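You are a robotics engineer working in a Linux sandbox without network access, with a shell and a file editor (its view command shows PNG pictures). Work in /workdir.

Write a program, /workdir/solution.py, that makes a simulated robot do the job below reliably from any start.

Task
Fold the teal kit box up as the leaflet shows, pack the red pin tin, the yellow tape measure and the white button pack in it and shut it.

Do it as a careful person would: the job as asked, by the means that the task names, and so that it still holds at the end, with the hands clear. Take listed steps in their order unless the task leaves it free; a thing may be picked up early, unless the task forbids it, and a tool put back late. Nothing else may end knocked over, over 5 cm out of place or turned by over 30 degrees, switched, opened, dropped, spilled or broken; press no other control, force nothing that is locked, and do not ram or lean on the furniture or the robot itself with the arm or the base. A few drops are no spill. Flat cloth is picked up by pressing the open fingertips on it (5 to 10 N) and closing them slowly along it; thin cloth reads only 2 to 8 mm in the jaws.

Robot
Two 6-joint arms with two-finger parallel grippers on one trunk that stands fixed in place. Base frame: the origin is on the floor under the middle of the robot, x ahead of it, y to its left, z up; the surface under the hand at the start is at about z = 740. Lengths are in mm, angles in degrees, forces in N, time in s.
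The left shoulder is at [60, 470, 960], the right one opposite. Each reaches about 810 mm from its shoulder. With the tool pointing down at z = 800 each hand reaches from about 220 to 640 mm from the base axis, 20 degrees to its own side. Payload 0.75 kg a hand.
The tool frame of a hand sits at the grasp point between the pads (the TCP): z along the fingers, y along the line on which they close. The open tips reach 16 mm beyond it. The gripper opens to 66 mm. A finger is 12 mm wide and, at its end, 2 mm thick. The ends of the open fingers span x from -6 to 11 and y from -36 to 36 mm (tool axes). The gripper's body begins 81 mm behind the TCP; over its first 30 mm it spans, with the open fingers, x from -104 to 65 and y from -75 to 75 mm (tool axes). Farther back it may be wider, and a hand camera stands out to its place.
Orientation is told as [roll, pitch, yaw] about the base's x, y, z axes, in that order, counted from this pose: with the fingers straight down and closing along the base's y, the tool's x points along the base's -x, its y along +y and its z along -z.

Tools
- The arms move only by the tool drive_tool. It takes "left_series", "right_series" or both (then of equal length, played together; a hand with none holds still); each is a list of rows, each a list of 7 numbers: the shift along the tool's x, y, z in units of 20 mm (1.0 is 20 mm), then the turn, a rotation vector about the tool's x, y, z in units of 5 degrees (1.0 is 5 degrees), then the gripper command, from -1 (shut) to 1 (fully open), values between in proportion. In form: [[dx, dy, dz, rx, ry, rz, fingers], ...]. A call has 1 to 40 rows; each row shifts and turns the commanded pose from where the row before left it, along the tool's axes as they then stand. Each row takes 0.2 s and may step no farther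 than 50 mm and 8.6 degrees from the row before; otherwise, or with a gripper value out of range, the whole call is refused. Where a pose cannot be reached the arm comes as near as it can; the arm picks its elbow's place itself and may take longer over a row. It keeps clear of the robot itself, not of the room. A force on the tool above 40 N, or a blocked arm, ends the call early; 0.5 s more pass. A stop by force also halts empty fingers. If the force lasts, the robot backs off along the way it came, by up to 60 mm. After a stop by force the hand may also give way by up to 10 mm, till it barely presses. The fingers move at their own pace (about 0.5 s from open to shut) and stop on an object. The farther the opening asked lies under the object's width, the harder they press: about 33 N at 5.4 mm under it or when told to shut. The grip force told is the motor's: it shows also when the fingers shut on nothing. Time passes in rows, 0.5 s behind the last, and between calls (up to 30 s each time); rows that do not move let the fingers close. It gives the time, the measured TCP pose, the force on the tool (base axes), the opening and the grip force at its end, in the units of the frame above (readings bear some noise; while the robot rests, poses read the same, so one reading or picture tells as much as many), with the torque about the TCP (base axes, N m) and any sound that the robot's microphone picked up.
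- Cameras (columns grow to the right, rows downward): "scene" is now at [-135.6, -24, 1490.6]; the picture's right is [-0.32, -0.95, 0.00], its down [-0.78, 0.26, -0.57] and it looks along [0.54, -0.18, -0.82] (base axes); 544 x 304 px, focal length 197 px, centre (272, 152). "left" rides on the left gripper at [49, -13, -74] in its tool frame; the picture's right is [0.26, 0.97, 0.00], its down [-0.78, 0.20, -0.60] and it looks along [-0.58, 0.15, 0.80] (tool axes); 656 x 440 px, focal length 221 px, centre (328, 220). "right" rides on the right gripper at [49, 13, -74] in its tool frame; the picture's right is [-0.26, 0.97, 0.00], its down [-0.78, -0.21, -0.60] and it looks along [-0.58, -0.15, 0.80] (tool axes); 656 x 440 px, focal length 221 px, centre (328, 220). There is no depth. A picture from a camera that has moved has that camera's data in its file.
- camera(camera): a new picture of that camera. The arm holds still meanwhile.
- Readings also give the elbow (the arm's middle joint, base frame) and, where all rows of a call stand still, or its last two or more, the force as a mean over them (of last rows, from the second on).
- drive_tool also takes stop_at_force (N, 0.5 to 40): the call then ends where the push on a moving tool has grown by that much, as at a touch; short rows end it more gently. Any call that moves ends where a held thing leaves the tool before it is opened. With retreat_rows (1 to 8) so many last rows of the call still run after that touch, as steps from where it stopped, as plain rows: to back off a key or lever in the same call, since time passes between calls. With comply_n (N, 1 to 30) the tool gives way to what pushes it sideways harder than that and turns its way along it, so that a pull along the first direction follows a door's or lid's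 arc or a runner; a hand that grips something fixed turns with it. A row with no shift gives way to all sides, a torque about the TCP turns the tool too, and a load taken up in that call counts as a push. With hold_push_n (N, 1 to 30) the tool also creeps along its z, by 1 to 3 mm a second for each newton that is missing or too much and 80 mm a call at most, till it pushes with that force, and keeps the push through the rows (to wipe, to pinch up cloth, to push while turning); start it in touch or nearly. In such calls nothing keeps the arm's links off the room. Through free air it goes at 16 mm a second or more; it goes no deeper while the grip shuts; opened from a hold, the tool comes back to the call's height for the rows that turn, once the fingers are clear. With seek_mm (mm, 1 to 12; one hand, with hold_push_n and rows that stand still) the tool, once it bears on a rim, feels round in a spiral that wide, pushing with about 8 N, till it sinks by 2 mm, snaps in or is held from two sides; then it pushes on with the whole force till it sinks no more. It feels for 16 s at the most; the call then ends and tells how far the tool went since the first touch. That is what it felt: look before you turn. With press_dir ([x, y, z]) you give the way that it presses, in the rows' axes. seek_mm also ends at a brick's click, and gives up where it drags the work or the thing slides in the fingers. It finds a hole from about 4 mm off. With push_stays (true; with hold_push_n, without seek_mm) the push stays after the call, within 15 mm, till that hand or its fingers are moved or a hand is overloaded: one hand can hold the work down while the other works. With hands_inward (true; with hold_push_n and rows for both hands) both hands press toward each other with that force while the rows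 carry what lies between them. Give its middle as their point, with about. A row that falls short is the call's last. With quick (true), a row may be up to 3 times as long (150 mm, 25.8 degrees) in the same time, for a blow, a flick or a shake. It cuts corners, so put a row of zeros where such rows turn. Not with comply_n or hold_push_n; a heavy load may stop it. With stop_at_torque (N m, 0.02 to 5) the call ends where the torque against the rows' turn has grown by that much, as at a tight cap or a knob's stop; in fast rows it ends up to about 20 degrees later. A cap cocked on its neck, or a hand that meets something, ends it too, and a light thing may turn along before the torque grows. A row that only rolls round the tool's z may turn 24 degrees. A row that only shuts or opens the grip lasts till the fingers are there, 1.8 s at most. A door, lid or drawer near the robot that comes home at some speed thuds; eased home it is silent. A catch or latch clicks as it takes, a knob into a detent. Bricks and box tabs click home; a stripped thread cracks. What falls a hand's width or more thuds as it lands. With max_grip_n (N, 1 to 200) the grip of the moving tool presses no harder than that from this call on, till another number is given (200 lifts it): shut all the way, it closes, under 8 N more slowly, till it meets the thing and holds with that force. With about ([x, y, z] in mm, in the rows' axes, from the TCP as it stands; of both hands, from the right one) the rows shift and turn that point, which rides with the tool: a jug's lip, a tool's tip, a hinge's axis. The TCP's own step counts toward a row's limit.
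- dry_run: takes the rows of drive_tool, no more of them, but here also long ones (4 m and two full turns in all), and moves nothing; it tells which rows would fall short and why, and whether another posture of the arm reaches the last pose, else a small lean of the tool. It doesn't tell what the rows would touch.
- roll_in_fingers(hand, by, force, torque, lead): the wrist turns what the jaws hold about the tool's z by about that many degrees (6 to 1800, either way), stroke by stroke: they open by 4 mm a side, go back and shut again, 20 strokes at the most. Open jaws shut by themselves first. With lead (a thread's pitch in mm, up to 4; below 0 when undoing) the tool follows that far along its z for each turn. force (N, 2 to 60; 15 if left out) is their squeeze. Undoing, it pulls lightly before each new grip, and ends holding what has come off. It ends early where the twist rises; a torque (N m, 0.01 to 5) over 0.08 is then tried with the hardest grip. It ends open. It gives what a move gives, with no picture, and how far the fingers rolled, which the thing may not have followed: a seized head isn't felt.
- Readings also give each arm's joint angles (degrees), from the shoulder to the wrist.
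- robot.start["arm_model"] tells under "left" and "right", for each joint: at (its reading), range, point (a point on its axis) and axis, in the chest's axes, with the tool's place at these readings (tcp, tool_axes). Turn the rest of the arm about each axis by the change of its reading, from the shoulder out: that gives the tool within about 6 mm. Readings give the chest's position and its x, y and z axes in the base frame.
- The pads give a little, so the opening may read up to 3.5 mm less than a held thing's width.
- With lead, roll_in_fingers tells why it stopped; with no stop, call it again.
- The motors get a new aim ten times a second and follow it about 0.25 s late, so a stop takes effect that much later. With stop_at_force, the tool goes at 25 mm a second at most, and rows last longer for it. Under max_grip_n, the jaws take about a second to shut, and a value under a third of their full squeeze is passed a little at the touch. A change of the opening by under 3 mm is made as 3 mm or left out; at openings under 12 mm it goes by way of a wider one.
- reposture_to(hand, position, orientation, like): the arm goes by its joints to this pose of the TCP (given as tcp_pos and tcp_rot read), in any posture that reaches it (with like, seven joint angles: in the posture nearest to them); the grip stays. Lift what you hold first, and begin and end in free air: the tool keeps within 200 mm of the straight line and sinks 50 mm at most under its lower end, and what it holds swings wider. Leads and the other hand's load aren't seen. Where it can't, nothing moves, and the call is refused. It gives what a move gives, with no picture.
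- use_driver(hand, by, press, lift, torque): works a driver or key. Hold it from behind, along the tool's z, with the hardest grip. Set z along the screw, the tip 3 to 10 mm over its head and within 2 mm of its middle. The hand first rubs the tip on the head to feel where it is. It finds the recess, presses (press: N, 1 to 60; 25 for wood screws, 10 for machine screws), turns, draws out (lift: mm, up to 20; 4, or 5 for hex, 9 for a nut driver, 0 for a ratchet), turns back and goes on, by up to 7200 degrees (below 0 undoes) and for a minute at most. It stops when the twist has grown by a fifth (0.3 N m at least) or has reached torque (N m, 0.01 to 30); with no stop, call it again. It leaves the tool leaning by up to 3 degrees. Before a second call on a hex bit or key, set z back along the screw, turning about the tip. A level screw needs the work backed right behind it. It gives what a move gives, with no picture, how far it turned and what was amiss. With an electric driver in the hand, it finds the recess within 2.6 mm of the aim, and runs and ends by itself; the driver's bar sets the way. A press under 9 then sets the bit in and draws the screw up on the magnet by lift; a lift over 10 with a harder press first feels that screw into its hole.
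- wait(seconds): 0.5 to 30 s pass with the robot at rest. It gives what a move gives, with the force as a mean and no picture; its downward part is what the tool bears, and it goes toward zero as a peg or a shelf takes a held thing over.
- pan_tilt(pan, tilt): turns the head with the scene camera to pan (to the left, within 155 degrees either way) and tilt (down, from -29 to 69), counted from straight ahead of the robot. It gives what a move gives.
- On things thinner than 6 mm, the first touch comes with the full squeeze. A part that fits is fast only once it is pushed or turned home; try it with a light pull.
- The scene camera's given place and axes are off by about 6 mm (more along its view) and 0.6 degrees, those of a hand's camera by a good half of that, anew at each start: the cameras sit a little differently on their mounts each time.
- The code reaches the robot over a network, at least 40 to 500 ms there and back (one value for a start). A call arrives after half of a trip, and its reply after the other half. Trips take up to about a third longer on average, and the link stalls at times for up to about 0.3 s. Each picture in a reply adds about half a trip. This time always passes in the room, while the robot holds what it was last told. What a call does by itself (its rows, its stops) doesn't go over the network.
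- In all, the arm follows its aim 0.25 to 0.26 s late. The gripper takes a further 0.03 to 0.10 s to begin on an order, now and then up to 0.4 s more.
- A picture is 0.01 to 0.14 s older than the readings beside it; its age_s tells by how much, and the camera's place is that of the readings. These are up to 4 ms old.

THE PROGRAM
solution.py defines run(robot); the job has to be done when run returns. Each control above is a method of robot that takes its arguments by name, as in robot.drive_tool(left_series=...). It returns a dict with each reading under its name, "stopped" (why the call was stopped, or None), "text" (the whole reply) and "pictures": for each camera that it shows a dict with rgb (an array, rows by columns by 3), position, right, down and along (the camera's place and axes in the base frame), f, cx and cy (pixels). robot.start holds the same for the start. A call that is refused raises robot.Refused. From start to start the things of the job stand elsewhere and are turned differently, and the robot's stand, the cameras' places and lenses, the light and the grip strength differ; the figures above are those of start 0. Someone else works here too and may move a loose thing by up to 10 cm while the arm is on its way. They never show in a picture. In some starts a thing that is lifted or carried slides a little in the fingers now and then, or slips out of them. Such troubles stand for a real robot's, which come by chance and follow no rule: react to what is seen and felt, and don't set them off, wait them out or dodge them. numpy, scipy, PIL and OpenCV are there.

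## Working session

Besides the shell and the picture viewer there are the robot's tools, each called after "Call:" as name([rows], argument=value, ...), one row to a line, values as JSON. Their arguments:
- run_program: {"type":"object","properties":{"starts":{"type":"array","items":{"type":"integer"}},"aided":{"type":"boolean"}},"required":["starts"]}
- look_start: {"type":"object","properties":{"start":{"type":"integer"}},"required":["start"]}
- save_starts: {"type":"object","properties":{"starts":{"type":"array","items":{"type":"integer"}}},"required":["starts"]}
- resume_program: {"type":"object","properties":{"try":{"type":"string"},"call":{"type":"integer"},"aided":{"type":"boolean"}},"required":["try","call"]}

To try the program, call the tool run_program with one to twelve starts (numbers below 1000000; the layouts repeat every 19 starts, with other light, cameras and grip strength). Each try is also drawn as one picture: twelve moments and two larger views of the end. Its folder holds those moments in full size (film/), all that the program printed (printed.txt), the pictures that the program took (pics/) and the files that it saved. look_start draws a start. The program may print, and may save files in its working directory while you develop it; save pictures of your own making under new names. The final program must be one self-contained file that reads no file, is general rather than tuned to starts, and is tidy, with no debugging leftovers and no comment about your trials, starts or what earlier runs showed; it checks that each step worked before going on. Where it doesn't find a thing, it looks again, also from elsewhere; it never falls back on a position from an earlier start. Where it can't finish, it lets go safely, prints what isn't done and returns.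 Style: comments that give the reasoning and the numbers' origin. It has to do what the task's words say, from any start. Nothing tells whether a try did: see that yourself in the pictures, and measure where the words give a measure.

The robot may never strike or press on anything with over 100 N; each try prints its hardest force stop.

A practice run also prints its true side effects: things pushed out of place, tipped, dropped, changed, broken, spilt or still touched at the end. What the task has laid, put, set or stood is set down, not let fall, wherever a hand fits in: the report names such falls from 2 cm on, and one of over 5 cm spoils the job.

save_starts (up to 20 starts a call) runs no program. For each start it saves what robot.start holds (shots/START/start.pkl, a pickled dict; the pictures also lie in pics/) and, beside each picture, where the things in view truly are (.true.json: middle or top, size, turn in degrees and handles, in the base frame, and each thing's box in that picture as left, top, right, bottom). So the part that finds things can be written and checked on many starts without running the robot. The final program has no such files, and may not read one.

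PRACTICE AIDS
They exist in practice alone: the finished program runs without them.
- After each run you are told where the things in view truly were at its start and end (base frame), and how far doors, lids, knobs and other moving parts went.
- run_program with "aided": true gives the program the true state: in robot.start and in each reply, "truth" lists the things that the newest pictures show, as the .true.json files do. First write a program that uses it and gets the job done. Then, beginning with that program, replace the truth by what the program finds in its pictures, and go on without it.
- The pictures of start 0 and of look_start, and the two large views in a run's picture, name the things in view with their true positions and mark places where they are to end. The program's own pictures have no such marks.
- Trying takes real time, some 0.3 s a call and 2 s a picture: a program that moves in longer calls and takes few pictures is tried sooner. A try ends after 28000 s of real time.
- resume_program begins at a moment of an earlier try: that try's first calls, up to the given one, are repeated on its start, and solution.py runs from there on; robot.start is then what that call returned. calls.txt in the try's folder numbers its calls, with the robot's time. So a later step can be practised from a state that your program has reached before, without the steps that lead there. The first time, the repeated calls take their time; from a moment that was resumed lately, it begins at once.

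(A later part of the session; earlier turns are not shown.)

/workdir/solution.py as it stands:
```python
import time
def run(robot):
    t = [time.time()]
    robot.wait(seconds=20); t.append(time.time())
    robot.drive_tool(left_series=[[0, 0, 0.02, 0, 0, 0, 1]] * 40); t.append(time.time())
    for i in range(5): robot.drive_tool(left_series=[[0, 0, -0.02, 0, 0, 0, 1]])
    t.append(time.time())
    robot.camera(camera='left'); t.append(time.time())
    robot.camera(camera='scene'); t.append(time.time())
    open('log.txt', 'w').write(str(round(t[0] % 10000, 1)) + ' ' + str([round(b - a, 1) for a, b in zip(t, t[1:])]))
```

View /workdir/v/m.png

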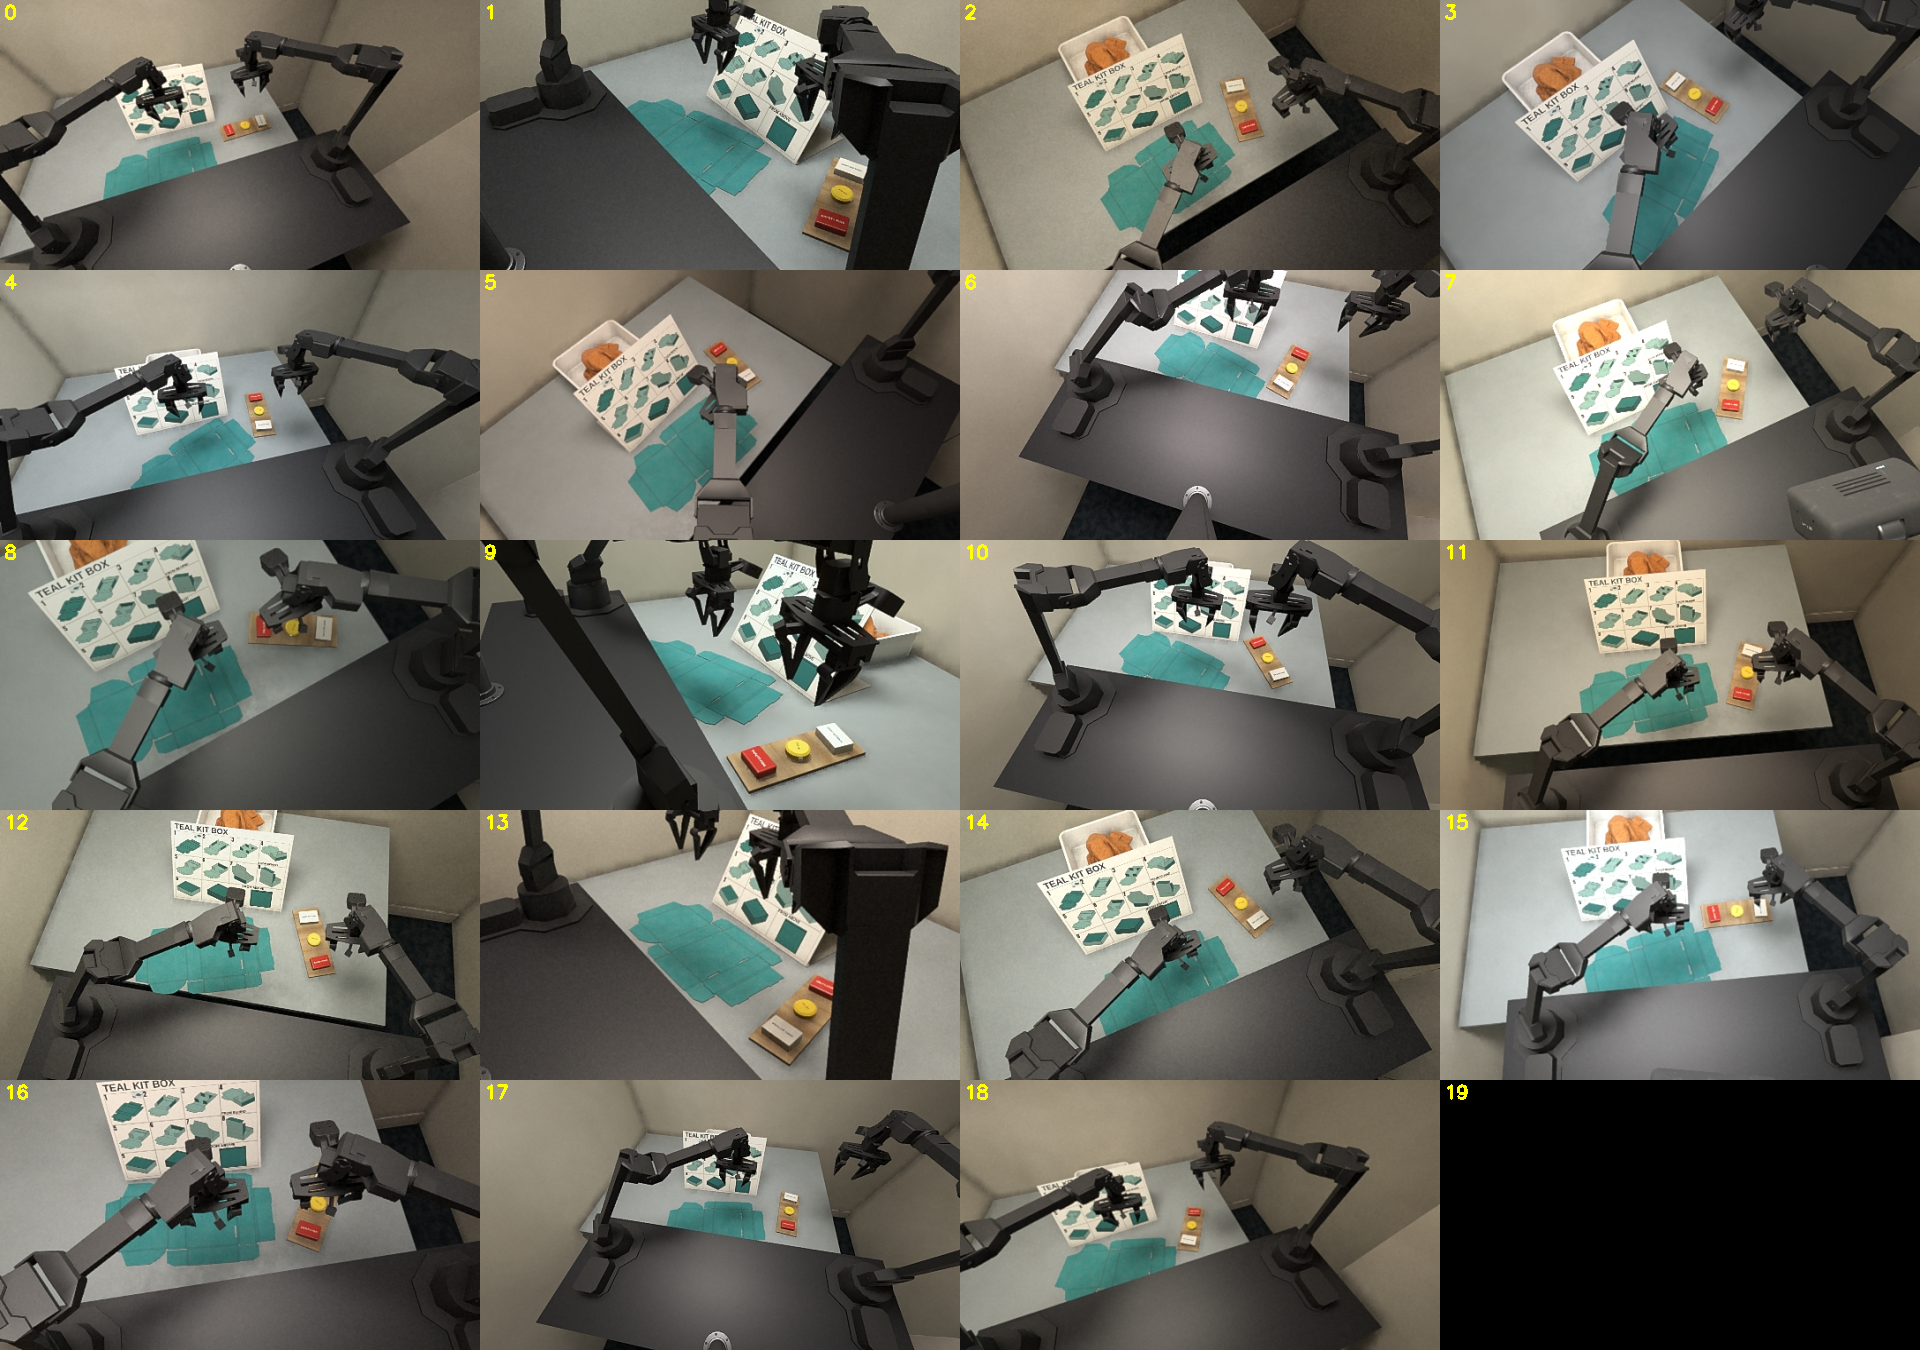

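```bash
cd /workdir/dev; ls -la; wc -l *.py; cat build.sh
```

```text
total 252
drwxr-xr-x 2 agent agent  4096 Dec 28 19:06 .
drwxr-xr-x 9 agent agent  4096 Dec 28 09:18 ..
-rw-r--r-- 1 agent agent  9082 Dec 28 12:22 a_core.py
-rw-r--r-- 1 agent agent 14426 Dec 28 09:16 b_vision.py
-rw-r--r-- 1 agent agent  5032 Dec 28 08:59 ba.py
-rwxr-xr-x 1 agent agent   164 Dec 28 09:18 build.sh
-rw-r--r-- 1 agent agent  9120 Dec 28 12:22 c_motion.py
-rw-r--r-- 1 agent agent  2154 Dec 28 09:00 cal.py
-rw-r--r-- 1 agent agent  7543 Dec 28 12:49 d_1room.py
-rw-r--r-- 1 agent agent  6147 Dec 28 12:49 d_2place.py
-rw-r--r-- 1 agent agent  7127 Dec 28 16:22 d_3stroke.py
-rw-r--r-- 1 agent agent  8452 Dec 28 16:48 d_4tray.py
-rw-r--r-- 1 agent agent  3647 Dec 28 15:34 devtools.py
-rw-r--r-- 1 agent agent  2331 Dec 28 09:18 e1.py
-rw-r--r-- 1 agent agent  2109 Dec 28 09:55 e2.py
-rw-r--r-- 1 agent agent  3033 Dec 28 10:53 e3.py
-rw-r--r-- 1 agent agent  1834 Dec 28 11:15 e4.py
-rw-r--r-- 1 agent agent  1360 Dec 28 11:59 e5.py
-rw-r--r-- 1 agent agent  2948 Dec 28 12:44 e6.py
-rw-r--r-- 1 agent agent   697 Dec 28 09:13 env.py
-rw-r--r-- 1 agent agent  3257 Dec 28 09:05 fing.py
-rw-r--r-- 1 agent agent  1209 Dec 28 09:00 hinges.py
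-rw-r--r-- 1 agent agent  2331 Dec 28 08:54 kin.py
-rwxr-xr-x 1 agent agent   163 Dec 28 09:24 lg
-rw-r--r-- 1 agent agent   794 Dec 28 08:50 lib0.py
-rw-r--r-- 1 agent agent  1609 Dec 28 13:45 lib1.py
-rw-r--r-- 1 agent agent  1326 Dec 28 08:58 mont.py
-rw-r--r-- 1 agent agent   228 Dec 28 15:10 off.py
-rw-r--r-- 1 agent agent  8114 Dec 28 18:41 r.py
-rw-r--r-- 1 agent agent  8114 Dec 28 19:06 r_030.py
-rw-r--r-- 1 agent agent  5116 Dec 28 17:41 r_roll.py
-rw-r--r-- 1 agent agent  1162 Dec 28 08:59 rect.py
-rw-r--r-- 1 agent agent  2667 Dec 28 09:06 rob0.py
-rw-r--r-- 1 agent agent  1235 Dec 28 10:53 stiff.py
-rw-r--r-- 1 agent agent   936 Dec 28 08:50 t1.py
-rw-r--r-- 1 agent agent  1481 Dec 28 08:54 t2.py
-rw-r--r-- 1 agent agent   613 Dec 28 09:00 t3.py
-rw-r--r-- 1 agent agent  1254 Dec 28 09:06 t4.py
-rw-r--r-- 1 agent agent   209 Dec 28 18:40 t5.py
-rw-r--r-- 1 agent agent  1131 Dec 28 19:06 t6.py
-rw-r--r-- 1 agent agent   762 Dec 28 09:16 test1.py
-rw-r--r-- 1 agent agent   756 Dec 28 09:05 trk.py
-rw-r--r-- 1 agent agent   497 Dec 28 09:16 trk2.py
-rw-r--r-- 1 agent agent   584 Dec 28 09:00 trueposes.npy
-rw-r--r-- 1 agent agent   914 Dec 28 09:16 util.py
   220 a_core.py
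   277 b_vision.py
    70 ba.py
   186 c_motion.py
    26 cal.py
   156 d_1room.py
   110 d_2place.py
   133 d_3stroke.py
   148 d_4tray.py
    52 devtools.py
    31 e1.py
    33 e2.py
    42 e3.py
    26 e4.py
    20 e5.py
    40 e6.py
    13 env.py
    45 fing.py
    22 hinges.py
    41 kin.py
    17 lib0.py
    23 lib1.py
    20 mont.py
     5 off.py
   102 r.py
   102 r_030.py
    64 r_roll.py
    17 rect.py
    46 rob0.py
    27 stiff.py
    19 t1.py
    22 t2.py
    14 t3.py
    25 t4.py
     4 t5.py
    19 t6.py
    11 test1.py
    13 trk.py
     9 trk2.py
    15 util.py
  2265 total
#!/bin/bash
cd /workdir/dev; cat a_core.py b_vision.py c_motion.py $(ls d_*.py 2>/dev/null) devtools.py "$@" > ../solution.py; python3 -m py_compile ../solution.py
```

```bash
cd /workdir/dev; cat a_core.py
```

```text
import re

import cv2
import numpy as np
from scipy.ndimage import map_coordinates
from scipy.optimize import least_squares
from scipy.spatial.transform import Rotation

X, Y, Z = np.eye(3)
HANDS = ('left', 'right')
TABLE = 740.0


class Failed(Exception):
    """A step did not work, even when tried again."""


def vec(*values):
    return np.array(values, float)


def unit(v):
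    return np.asarray(v, float) / np.linalg.norm(v)


def rot(axis, degrees):
    """The matrix of a turn about a unit axis."""
    x, y, z = axis
    c, s = np.cos(np.radians(degrees)), np.sin(np.radians(degrees))
    return c * np.eye(3) + s * np.array([[0, -z, y], [z, 0, -x], [-y, x, 0]]) + (1 - c) * np.outer(axis, axis)


def turn_by(rotvec):
    return Rotation.from_rotvec(np.radians(rotvec)).as_matrix()


def turn_of(R):
    return np.degrees(Rotation.from_matrix(R).as_rotvec())


def wrap(degrees):
    return (degrees + 180.0) % 360.0 - 180.0


# ---------------------------------------------------------------------------------------------
# The arms. Link lengths and joint ranges are those of robot.start["arm_model"].
# ---------------------------------------------------------------------------------------------
UPPER_ARM = vec(59.55, 0, 300)
FOREARM = 300.0
WRIST_TO_TCP = 199.8
JOINT_RANGE = np.array([[-175, 175], [-104, 70], [2, 178], [-175, 175], [-105, 126], [-175, 175]], float)
FLANGE = np.array([[0, 0, 1], [0, 1, 0], [-1, 0, 0]], float)
FINGERS_DOWN = np.diag([-1.0, 1.0, -1.0])
# The middle of the fingers' ends in the tool frame. All poses of the plan are poses of this point.
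TIP = vec(4.3, 0, 16.3)
SIDE = {'left': 1, 'right': -1}


def shoulder(hand):
    return vec(60, 470 * SIDE[hand], 960)


def chain(hand, q):
    """The TCP's place and axes, and a point and the axis of each joint, at the joint angles q."""
    s, p = SIDE[hand], shoulder(hand)
    R = rot(Z, -s * q[0]) @ rot(Y, q[1])
    joints = [(p, -s * Z), (p, R[:, 1])]
    p, R = p + R @ UPPER_ARM, R @ rot(Y, q[2] - 90)
    joints.append((p, R[:, 1]))
    p, R = p + FOREARM * R[:, 0], R @ rot(X, -s * q[3])
    joints += [(p, -s * R[:, 0]), (p, R[:, 1])]
    R = R @ rot(Y, q[4]) @ rot(X, -s * q[5])
    joints.append((p, -s * R[:, 0]))
    return p + WRIST_TO_TCP * R[:, 0], R @ FLANGE, joints


def joint_angles(hand, p, R):
    """The joint angles, elbow up and wrist bent forward, that put the TCP at a pose; None if too far."""
    s = SIDE[hand]
    w = p - WRIST_TO_TCP * R[:, 2] - shoulder(hand)
    a, b, d = np.linalg.norm(UPPER_ARM), FOREARM, np.linalg.norm(w)
    if not 20 < d < a + b:
        return None
    heading = np.degrees(np.arctan2(w[1], w[0]))
    rise = np.arctan2(w[2], np.hypot(w[0], w[1]))
    upper = np.degrees(rise + np.arccos((a * a + d * d - b * b) / (2 * a * d)))
    fore = np.degrees(rise - np.arccos((b * b + d * d - a * a) / (2 * b * d)))
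    lift = 90 - upper - np.degrees(np.arctan2(UPPER_ARM[0], UPPER_ARM[2]))
    M = (rot(Z, heading) @ rot(Y, -fore)).T @ R @ FLANGE.T
    roll, bend, spin = np.degrees([np.arctan2(M[1, 0], -M[2, 0]), np.arccos(np.clip(M[0, 0], -1, 1)),
                                   np.arctan2(M[0, 1], M[0, 2])])
    return vec(-s * heading, lift, 90 - fore - lift, -s * roll, bend, -s * spin)


def read_pose(reply, hand):
    R = Rotation.from_euler('xyz', reply[hand + '_tcp_rot'], degrees=True).as_matrix() @ FINGERS_DOWN
    return np.array(reply[hand + '_tcp_pos'], float), R


def tool_axes(along, closing):
    """Tool axes with the fingers pointing along one direction and closing (nearly) along another."""
    z = unit(along)
    y = unit(closing - z * (z @ closing))
    return np.column_stack([np.cross(y, z), y, z])


class Calibration:
    """What lies between an arm's readings and its true pose: the zeros of its six joints (degrees),
    a shift of its foot (mm), and the shift and turn of the camera on its mount."""
    SPREAD = np.r_[[2.5] * 6, [5.0] * 3, [3.0] * 3, [0.3] * 3]

    def __init__(self, hand, values=None):
        self.hand = hand
        self.values = np.zeros(15) if values is None else values

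    def tip(self, q):
        p, R, _ = chain(self.hand, q + self.values[:6])
        return p + self.values[6:9] + R @ TIP, R

    def joints(self, p, R):
        q = joint_angles(self.hand, p - R @ TIP - self.values[6:9], R)
        return None if q is None else q - self.values[:6]

    def mount(self):
        """The camera's place and its axes (right, down, along) in the tool frame, as the task gives them."""
        s = SIDE[self.hand]
        along = unit(vec(-0.575, 0.1525 * s, 0.8038))
        right = unit(np.cross(along, Z) * -1)
        axes = np.column_stack([-right, np.cross(along, -right), along])
        return vec(49, -13 * s, -73.8) + self.values[9:12], turn_by(self.values[12:]) @ axes

    def camera(self, q):
        p, R = self.tip(q)
        place, axes = self.mount()
        return p + R @ (place - TIP), R @ axes


# ---------------------------------------------------------------------------------------------
# The box. Its frame has u across the blank, v from the front wall toward the lid, and its origin
# on the table under the middle of the floor. The outlines are measured on the flat blank (mm).
# ---------------------------------------------------------------------------------------------
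CARD = 2.9
HALF_WIDTH, HALF_DEPTH, WALL = 89.0, 76.6, 51.0
EAR_CREASE, EAR_END = 73.3, 132.5
TOP_CREASE, INNER_CREASE, INNER_END = -127.7, -134.4, -182.7
LID_CREASE, TUCK_CREASE, TUCK_END = 127.6, 271.3, 315.4
WING_CREASE, WING_END = 84.5, 127.7


class Panel:
    """A stiff piece of the blank. It turns about a crease that runs through a point, and lies on
    the outward side of it; a positive angle lifts it off the table."""

    def __init__(self, name, parent, crease, outward, outline):
        self.name, self.parent = name, parent
        self.crease, self.outward = vec(*crease, CARD / 2), vec(*outward, 0)
        self.axis = np.cross(self.outward, Z)
        outline = np.array(outline, float)
        area = np.sum(outline[:, 0] * np.roll(outline[:, 1], -1) - outline[:, 1] * np.roll(outline[:, 0], -1))
        self.outline = outline if area > 0 else outline[::-1]


def make_panels():
    def both(half):
        return half + [(-u, v) for u, v in half[::-1]]

    panels = [
        Panel('floor', None, (0, 0), (0, 0), both([(89.8, -HALF_DEPTH), (89.8, HALF_DEPTH)])),
        Panel('front', 'floor', (0, -HALF_DEPTH), (0, -1), both([(89.8, TOP_CREASE), (89.8, -HALF_DEPTH)])),
        Panel('top', 'front', (0, TOP_CREASE), (0, -1), both([(89.8, INNER_CREASE), (89.8, TOP_CREASE)])),
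        Panel('inner', 'top', (0, INNER_CREASE), (0, -1), both([(83.2, INNER_END), (86.1, INNER_CREASE)])),
        Panel('back', 'floor', (0, HALF_DEPTH), (0, 1), both([(89.8, HALF_DEPTH), (89.8, LID_CREASE)])),
        Panel('lid', 'back', (0, LID_CREASE), (0, 1), both([(85, LID_CREASE), (85, TUCK_CREASE)])),
        Panel('tuck', 'lid', (0, TUCK_CREASE), (0, 1), both([(80.3, TUCK_CREASE), (68.2, TUCK_END)]))]
    for name, s in (('far', 1), ('near', -1)):
        panels.append(Panel(name, 'floor', (s * HALF_WIDTH, 0), (s, 0), [
            (s * u, v) for u, v in [(HALF_WIDTH, -74), (140, -74), (140, 74), (HALF_WIDTH, 74)]]))
        for end, t in (('front', -1), ('back', 1)):
            panels.append(Panel(f'{name} {end} ear', name, (0, t * EAR_CREASE), (0, t), [
                (s * u, t * v) for u, v in [(91.7, EAR_CREASE), (138.1, EAR_CREASE), (138.1, 112.7),
                                            (128.1, EAR_END), (91.7, EAR_END)]]))
        panels.append(Panel(f'{name} wing', 'lid', (s * WING_CREASE, 0), (s, 0), [
            (s * u, v) for u, v in [(WING_CREASE, 135.2), (96.8, 138.9), (108.8, 150), (118.1, 164.4),
                                    (WING_END, 181.5), (WING_END, 248.8), (WING_CREASE, 265.9)]]))
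    return {panel.name: panel for panel in panels}


PANELS = make_panels()


class Box:
    """Where the box lies (x, y, yaw) and how far each crease is folded (degrees), by name."""

    def __init__(self, state):
        self.state = {**{name: 0.0 for name in PANELS if name != 'floor'}, **state}
        self.R = rot(Z, self.state['yaw'])
        self.origin = vec(self.state['x'], self.state['y'], TABLE)
        self._frames = {'floor': (self.origin, self.R)}

    def __getitem__(self, name):
        return self.state[name]

    def but(self, changes):
        return Box({**self.state, **changes})

    def frame(self, name):
        """The shift and turn that take a point of the flat blank to its place on this panel."""
        if name not in self._frames:
            panel = PANELS[name]
            p, R = self.frame(panel.parent)
            turned = R @ rot(panel.axis, self.state[name])
            self._frames[name] = (p + (R - turned) @ panel.crease, turned)
        return self._frames[name]

    def at(self, u, v, height=0.0, panel='floor'):
        p, R = self.frame(panel)
        return p + R @ vec(u, v, height)

    def local(self, point):
        return (point - self.origin) @ self.R
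```

```bash
cd /workdir/dev; cat c_motion.py
```

```text
# ---------------------------------------------------------------------------------------------
# Moving. Plans are made for the true fingertips; the calibration turns them into joint angles,
# and the command leads those by each joint's sag and friction.
# ---------------------------------------------------------------------------------------------
FULL_OPENING = 66.0
# Motor torque for each degree that a joint is held off its command (N m).
JOINT_STIFFNESS = vec(1.2, 3.9, 3.3, 0.3, 1.8, 0.3)


class Pose:
    """Where the fingertips are to be: their middle, the tool's axes, their opening (mm), and the
    force (N) and moment (N mm) with which they are to bear on what they touch there."""

    def __init__(self, p, R, opening, push=(0, 0, 0), twist=(0, 0, 0)):
        self.p, self.R, self.opening = np.array(p, float), R, opening
        self.push, self.twist = np.array(push, float), np.array(twist, float)

    def but(self, **changes):
        return Pose(**{**vars(self), **changes})

    def shifted(self, by):
        return self.but(p=self.p + by)

    def turned(self, axis, degrees, about):
        R = rot(axis, degrees)
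        return self.but(p=about + R @ (self.p - about), R=R @ self.R)

    def finger(self, direction):
        """The tip of the finger that lies toward a direction."""
        return self.p + self.R[:, 1] * np.sign(self.R[:, 1] @ direction) * self.opening / 2

    def steps_to(self, other, step):
        """How many rows lead to another pose, at step mm a row (a degree counts as 4 mm)."""
        turn = np.linalg.norm(turn_of(other.R @ self.R.T))
        return int(np.ceil(max(np.linalg.norm(other.p - self.p), 4 * turn, abs(other.opening - self.opening) / 2,
                               np.linalg.norm(other.push - self.push), 1e-6) / step))

    def toward(self, other, share):
        between = {key: value + (vars(other)[key] - value) * share for key, value in vars(self).items()}
        return Pose(**{**between, 'R': turn_by(turn_of(other.R @ self.R.T) * share) @ self.R})


def aim(heading, elevation, spin=0.0):
    """Tool axes for fingers that point toward a heading and so many degrees below the level. With no
    spin they close level and the hand camera is underneath; with 90 they close in an upright plane."""
    return rot(Z, heading) @ rot(Y, elevation - 90) @ rot(Z, spin) @ FINGERS_DOWN


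class Arm:
    def __init__(self, hand, reply):
        self.hand, self.cal = hand, Calibration(hand)
        # For each joint: its steady lag and its lag by friction (degrees), and how sure these are.
        self.lag = np.column_stack([np.zeros(6), [0.3, 0.65, 0.55, 0.1, 0.15, 0.4]])
        self.doubt = np.tile(np.diag([0.5, 0.2]) ** 2, (6, 1, 1))
        self.read(reply)
        self.restart(reply)

    def read(self, reply):
        self.q = joint_angles(self.hand, *read_pose(reply, self.hand))
        self.opening = reply[self.hand + '_opening']
        self.force = np.array(reply[self.hand + '_contact_force'])

    def restart(self, reply):
        """At the start and after a stop, the robot takes the measured pose as its command."""
        self.command = read_pose(reply, self.hand)
        self.goal, self.sense = self.pose, np.zeros(6)
        self.doubt[:, 0, 0] += 0.3 ** 2

    @property
    def pose(self):
        return Pose(*self.cal.tip(self.q), self.opening)

    def joints(self, pose, margin=1.0):
        q = self.cal.joints(pose.p, pose.R)
        if q is None or np.any(q < JOINT_RANGE[:, 0] + margin) or np.any(q > JOINT_RANGE[:, 1] - margin):
            return None
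        return q

    def give(self, q, pose):
        """How far the joints yield to the load on the fingertips."""
        p, R, joints = chain(self.hand, q)
        points, axes = np.array(joints).transpose(1, 0, 2)
        return np.sum(axes * (np.cross(p + R @ TIP - points, pose.push) + pose.twist), 1) / 1000 / JOINT_STIFFNESS

    def rows(self, path):
        """The rows of drive_tool for a list of poses. Keeps track of the command that they leave."""
        rows, last = [], self.q
        for pose in path:
            q = self.joints(pose)
            if q is None:
                raise Failed(f'the {self.hand} arm does not reach {np.round(pose.p)}')
            self.sense = np.clip(self.sense + (q - last) / 0.08, -1, 1)
            self.lead = self.lag[:, 0] + self.lag[:, 1] * self.sense
            p, R, _ = chain(self.hand, q + self.lead + self.give(q, pose))
            shift, turn = (p - self.command[0]) @ self.command[1], turn_of(self.command[1].T @ R)
            # A row may be 50 mm and 8.6 degrees long; what is cut off here, the next row makes up for.
            share = min(1, 49 / max(np.linalg.norm(shift), 1), 8.4 / max(np.linalg.norm(turn), 1))
            self.command = (self.command[0] + self.command[1] @ shift * share, self.command[1] @ turn_by(turn * share))
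            grip = np.clip(2 * pose.opening / FULL_OPENING - 1, -1, 1)
            rows.append([float(v) for v in (*(shift * share / 20), *(turn * share / 5), grip)])
            self.doubt[:, 0, 0] += 0.04 ** 2 * np.linalg.norm(shift) / 10
            self.goal, last = pose, q
        return rows

    def learn(self, before):
        """After a move through free air, a Kalman filter takes the miss of each joint into its lags."""
        behind = joint_angles(self.hand, *self.command) - self.q
        # With the wrist nearly straight, its two rolls cannot be told apart.
        for j in range(6) if self.q[4] > 20 else (0, 1, 2):
            seen = vec(1, self.sense[j])
            surprise = behind[j] - seen @ self.lag[j]
            slid = (self.q[j] - before[j]) * self.sense[j] > 0.05
            if abs(self.sense[j]) == 1 and (slid or surprise * self.sense[j] > 0):
                gain = self.doubt[j] @ seen / (seen @ self.doubt[j] @ seen + 0.1 ** 2)
                self.lag[j] += gain * surprise
                self.lag[j, 1] = np.clip(self.lag[j, 1], 0, 1.3)
                self.doubt[j] += np.diag([0.04, 0.015]) ** 2 - np.outer(gain, seen @ self.doubt[j])


class Body:
    """The robot: both arms and the cameras."""

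    def __init__(self, robot):
        self.robot, self.reply = robot, robot.start
        self.arms = {hand: Arm(hand, robot.start) for hand in HANDS}
        self.scene_error = np.zeros(6)
        self.heard = ''

    def play(self, paths, free=False, **options):
        """Runs a list of poses, one for each row, on one or both hands. Tells whether it ran to its end."""
        count, first = max(map(len, paths.values())), 0
        paths = {hand: path + path[-1:] * (count - len(path)) for hand, path in paths.items()}
        while first < count:
            before = {hand: self.arms[hand].q for hand in paths}
            series = {hand + '_series': self.arms[hand].rows(path[first:first + 40]) for hand, path in paths.items()}
            self.reply = self.robot.drive_tool(**series, **options)
            text = self.reply['text']
            self.heard += text
            for arm in self.arms.values():
                arm.read(self.reply)
            if self.reply['stopped'] or 'approached as far as' in text:
                for hand in paths:
                    self.arms[hand].restart(self.reply)
                # A flap that slides off a finger counts as a lost load; that is no reason to stop.
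                lost = re.search(r'stopped in row (\d+).*left the tool', text)
                if not lost or free:
                    return False
                first += max(int(lost.group(1)) - 2, 1)
                continue
            for hand in paths if free else ():
                self.arms[hand].learn(before[hand])
            first += 40
        return True

    def path(self, hand, poses, step):
        path, last = [], self.arms[hand].goal
        for pose in poses:
            count = last.steps_to(pose, step)
            path += [last.toward(pose, (i + 1) / count) for i in range(count)]
            last = pose
        return path

    def move(self, hand, *poses, step=4.0, **options):
        """Takes a hand through poses at step mm a row, where it may touch things."""
        return self.play({hand: self.path(hand, poses, step)}, **options)

    def fly(self, hand, *poses, step=20.0, within=None):
        """Takes a hand through poses in free air, and then closes in on the last to within so many mm."""
        arm, path = self.arms[hand], self.path(hand, poses, step)
        done = self.play({hand: path + path[-1:]}, free=True)
        for _ in range(4):
            if not done or within is None or np.linalg.norm(arm.pose.p - poses[-1].p) < within:
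                break
            done = self.play({hand: [poses[-1]] * 2}, free=True)
        return done

    def look(self, name):
        picture = self.robot.camera(camera=name)['pictures'][name]
        if name not in HANDS:
            return View(name, picture)
        return View(name, picture, self.arms[name].q, self.arms[name].opening)

    def camera(self, view):
        return self.arms[view.name].cal.camera(view.q) if view.name in HANDS else moved(view.given, self.scene_error)
```

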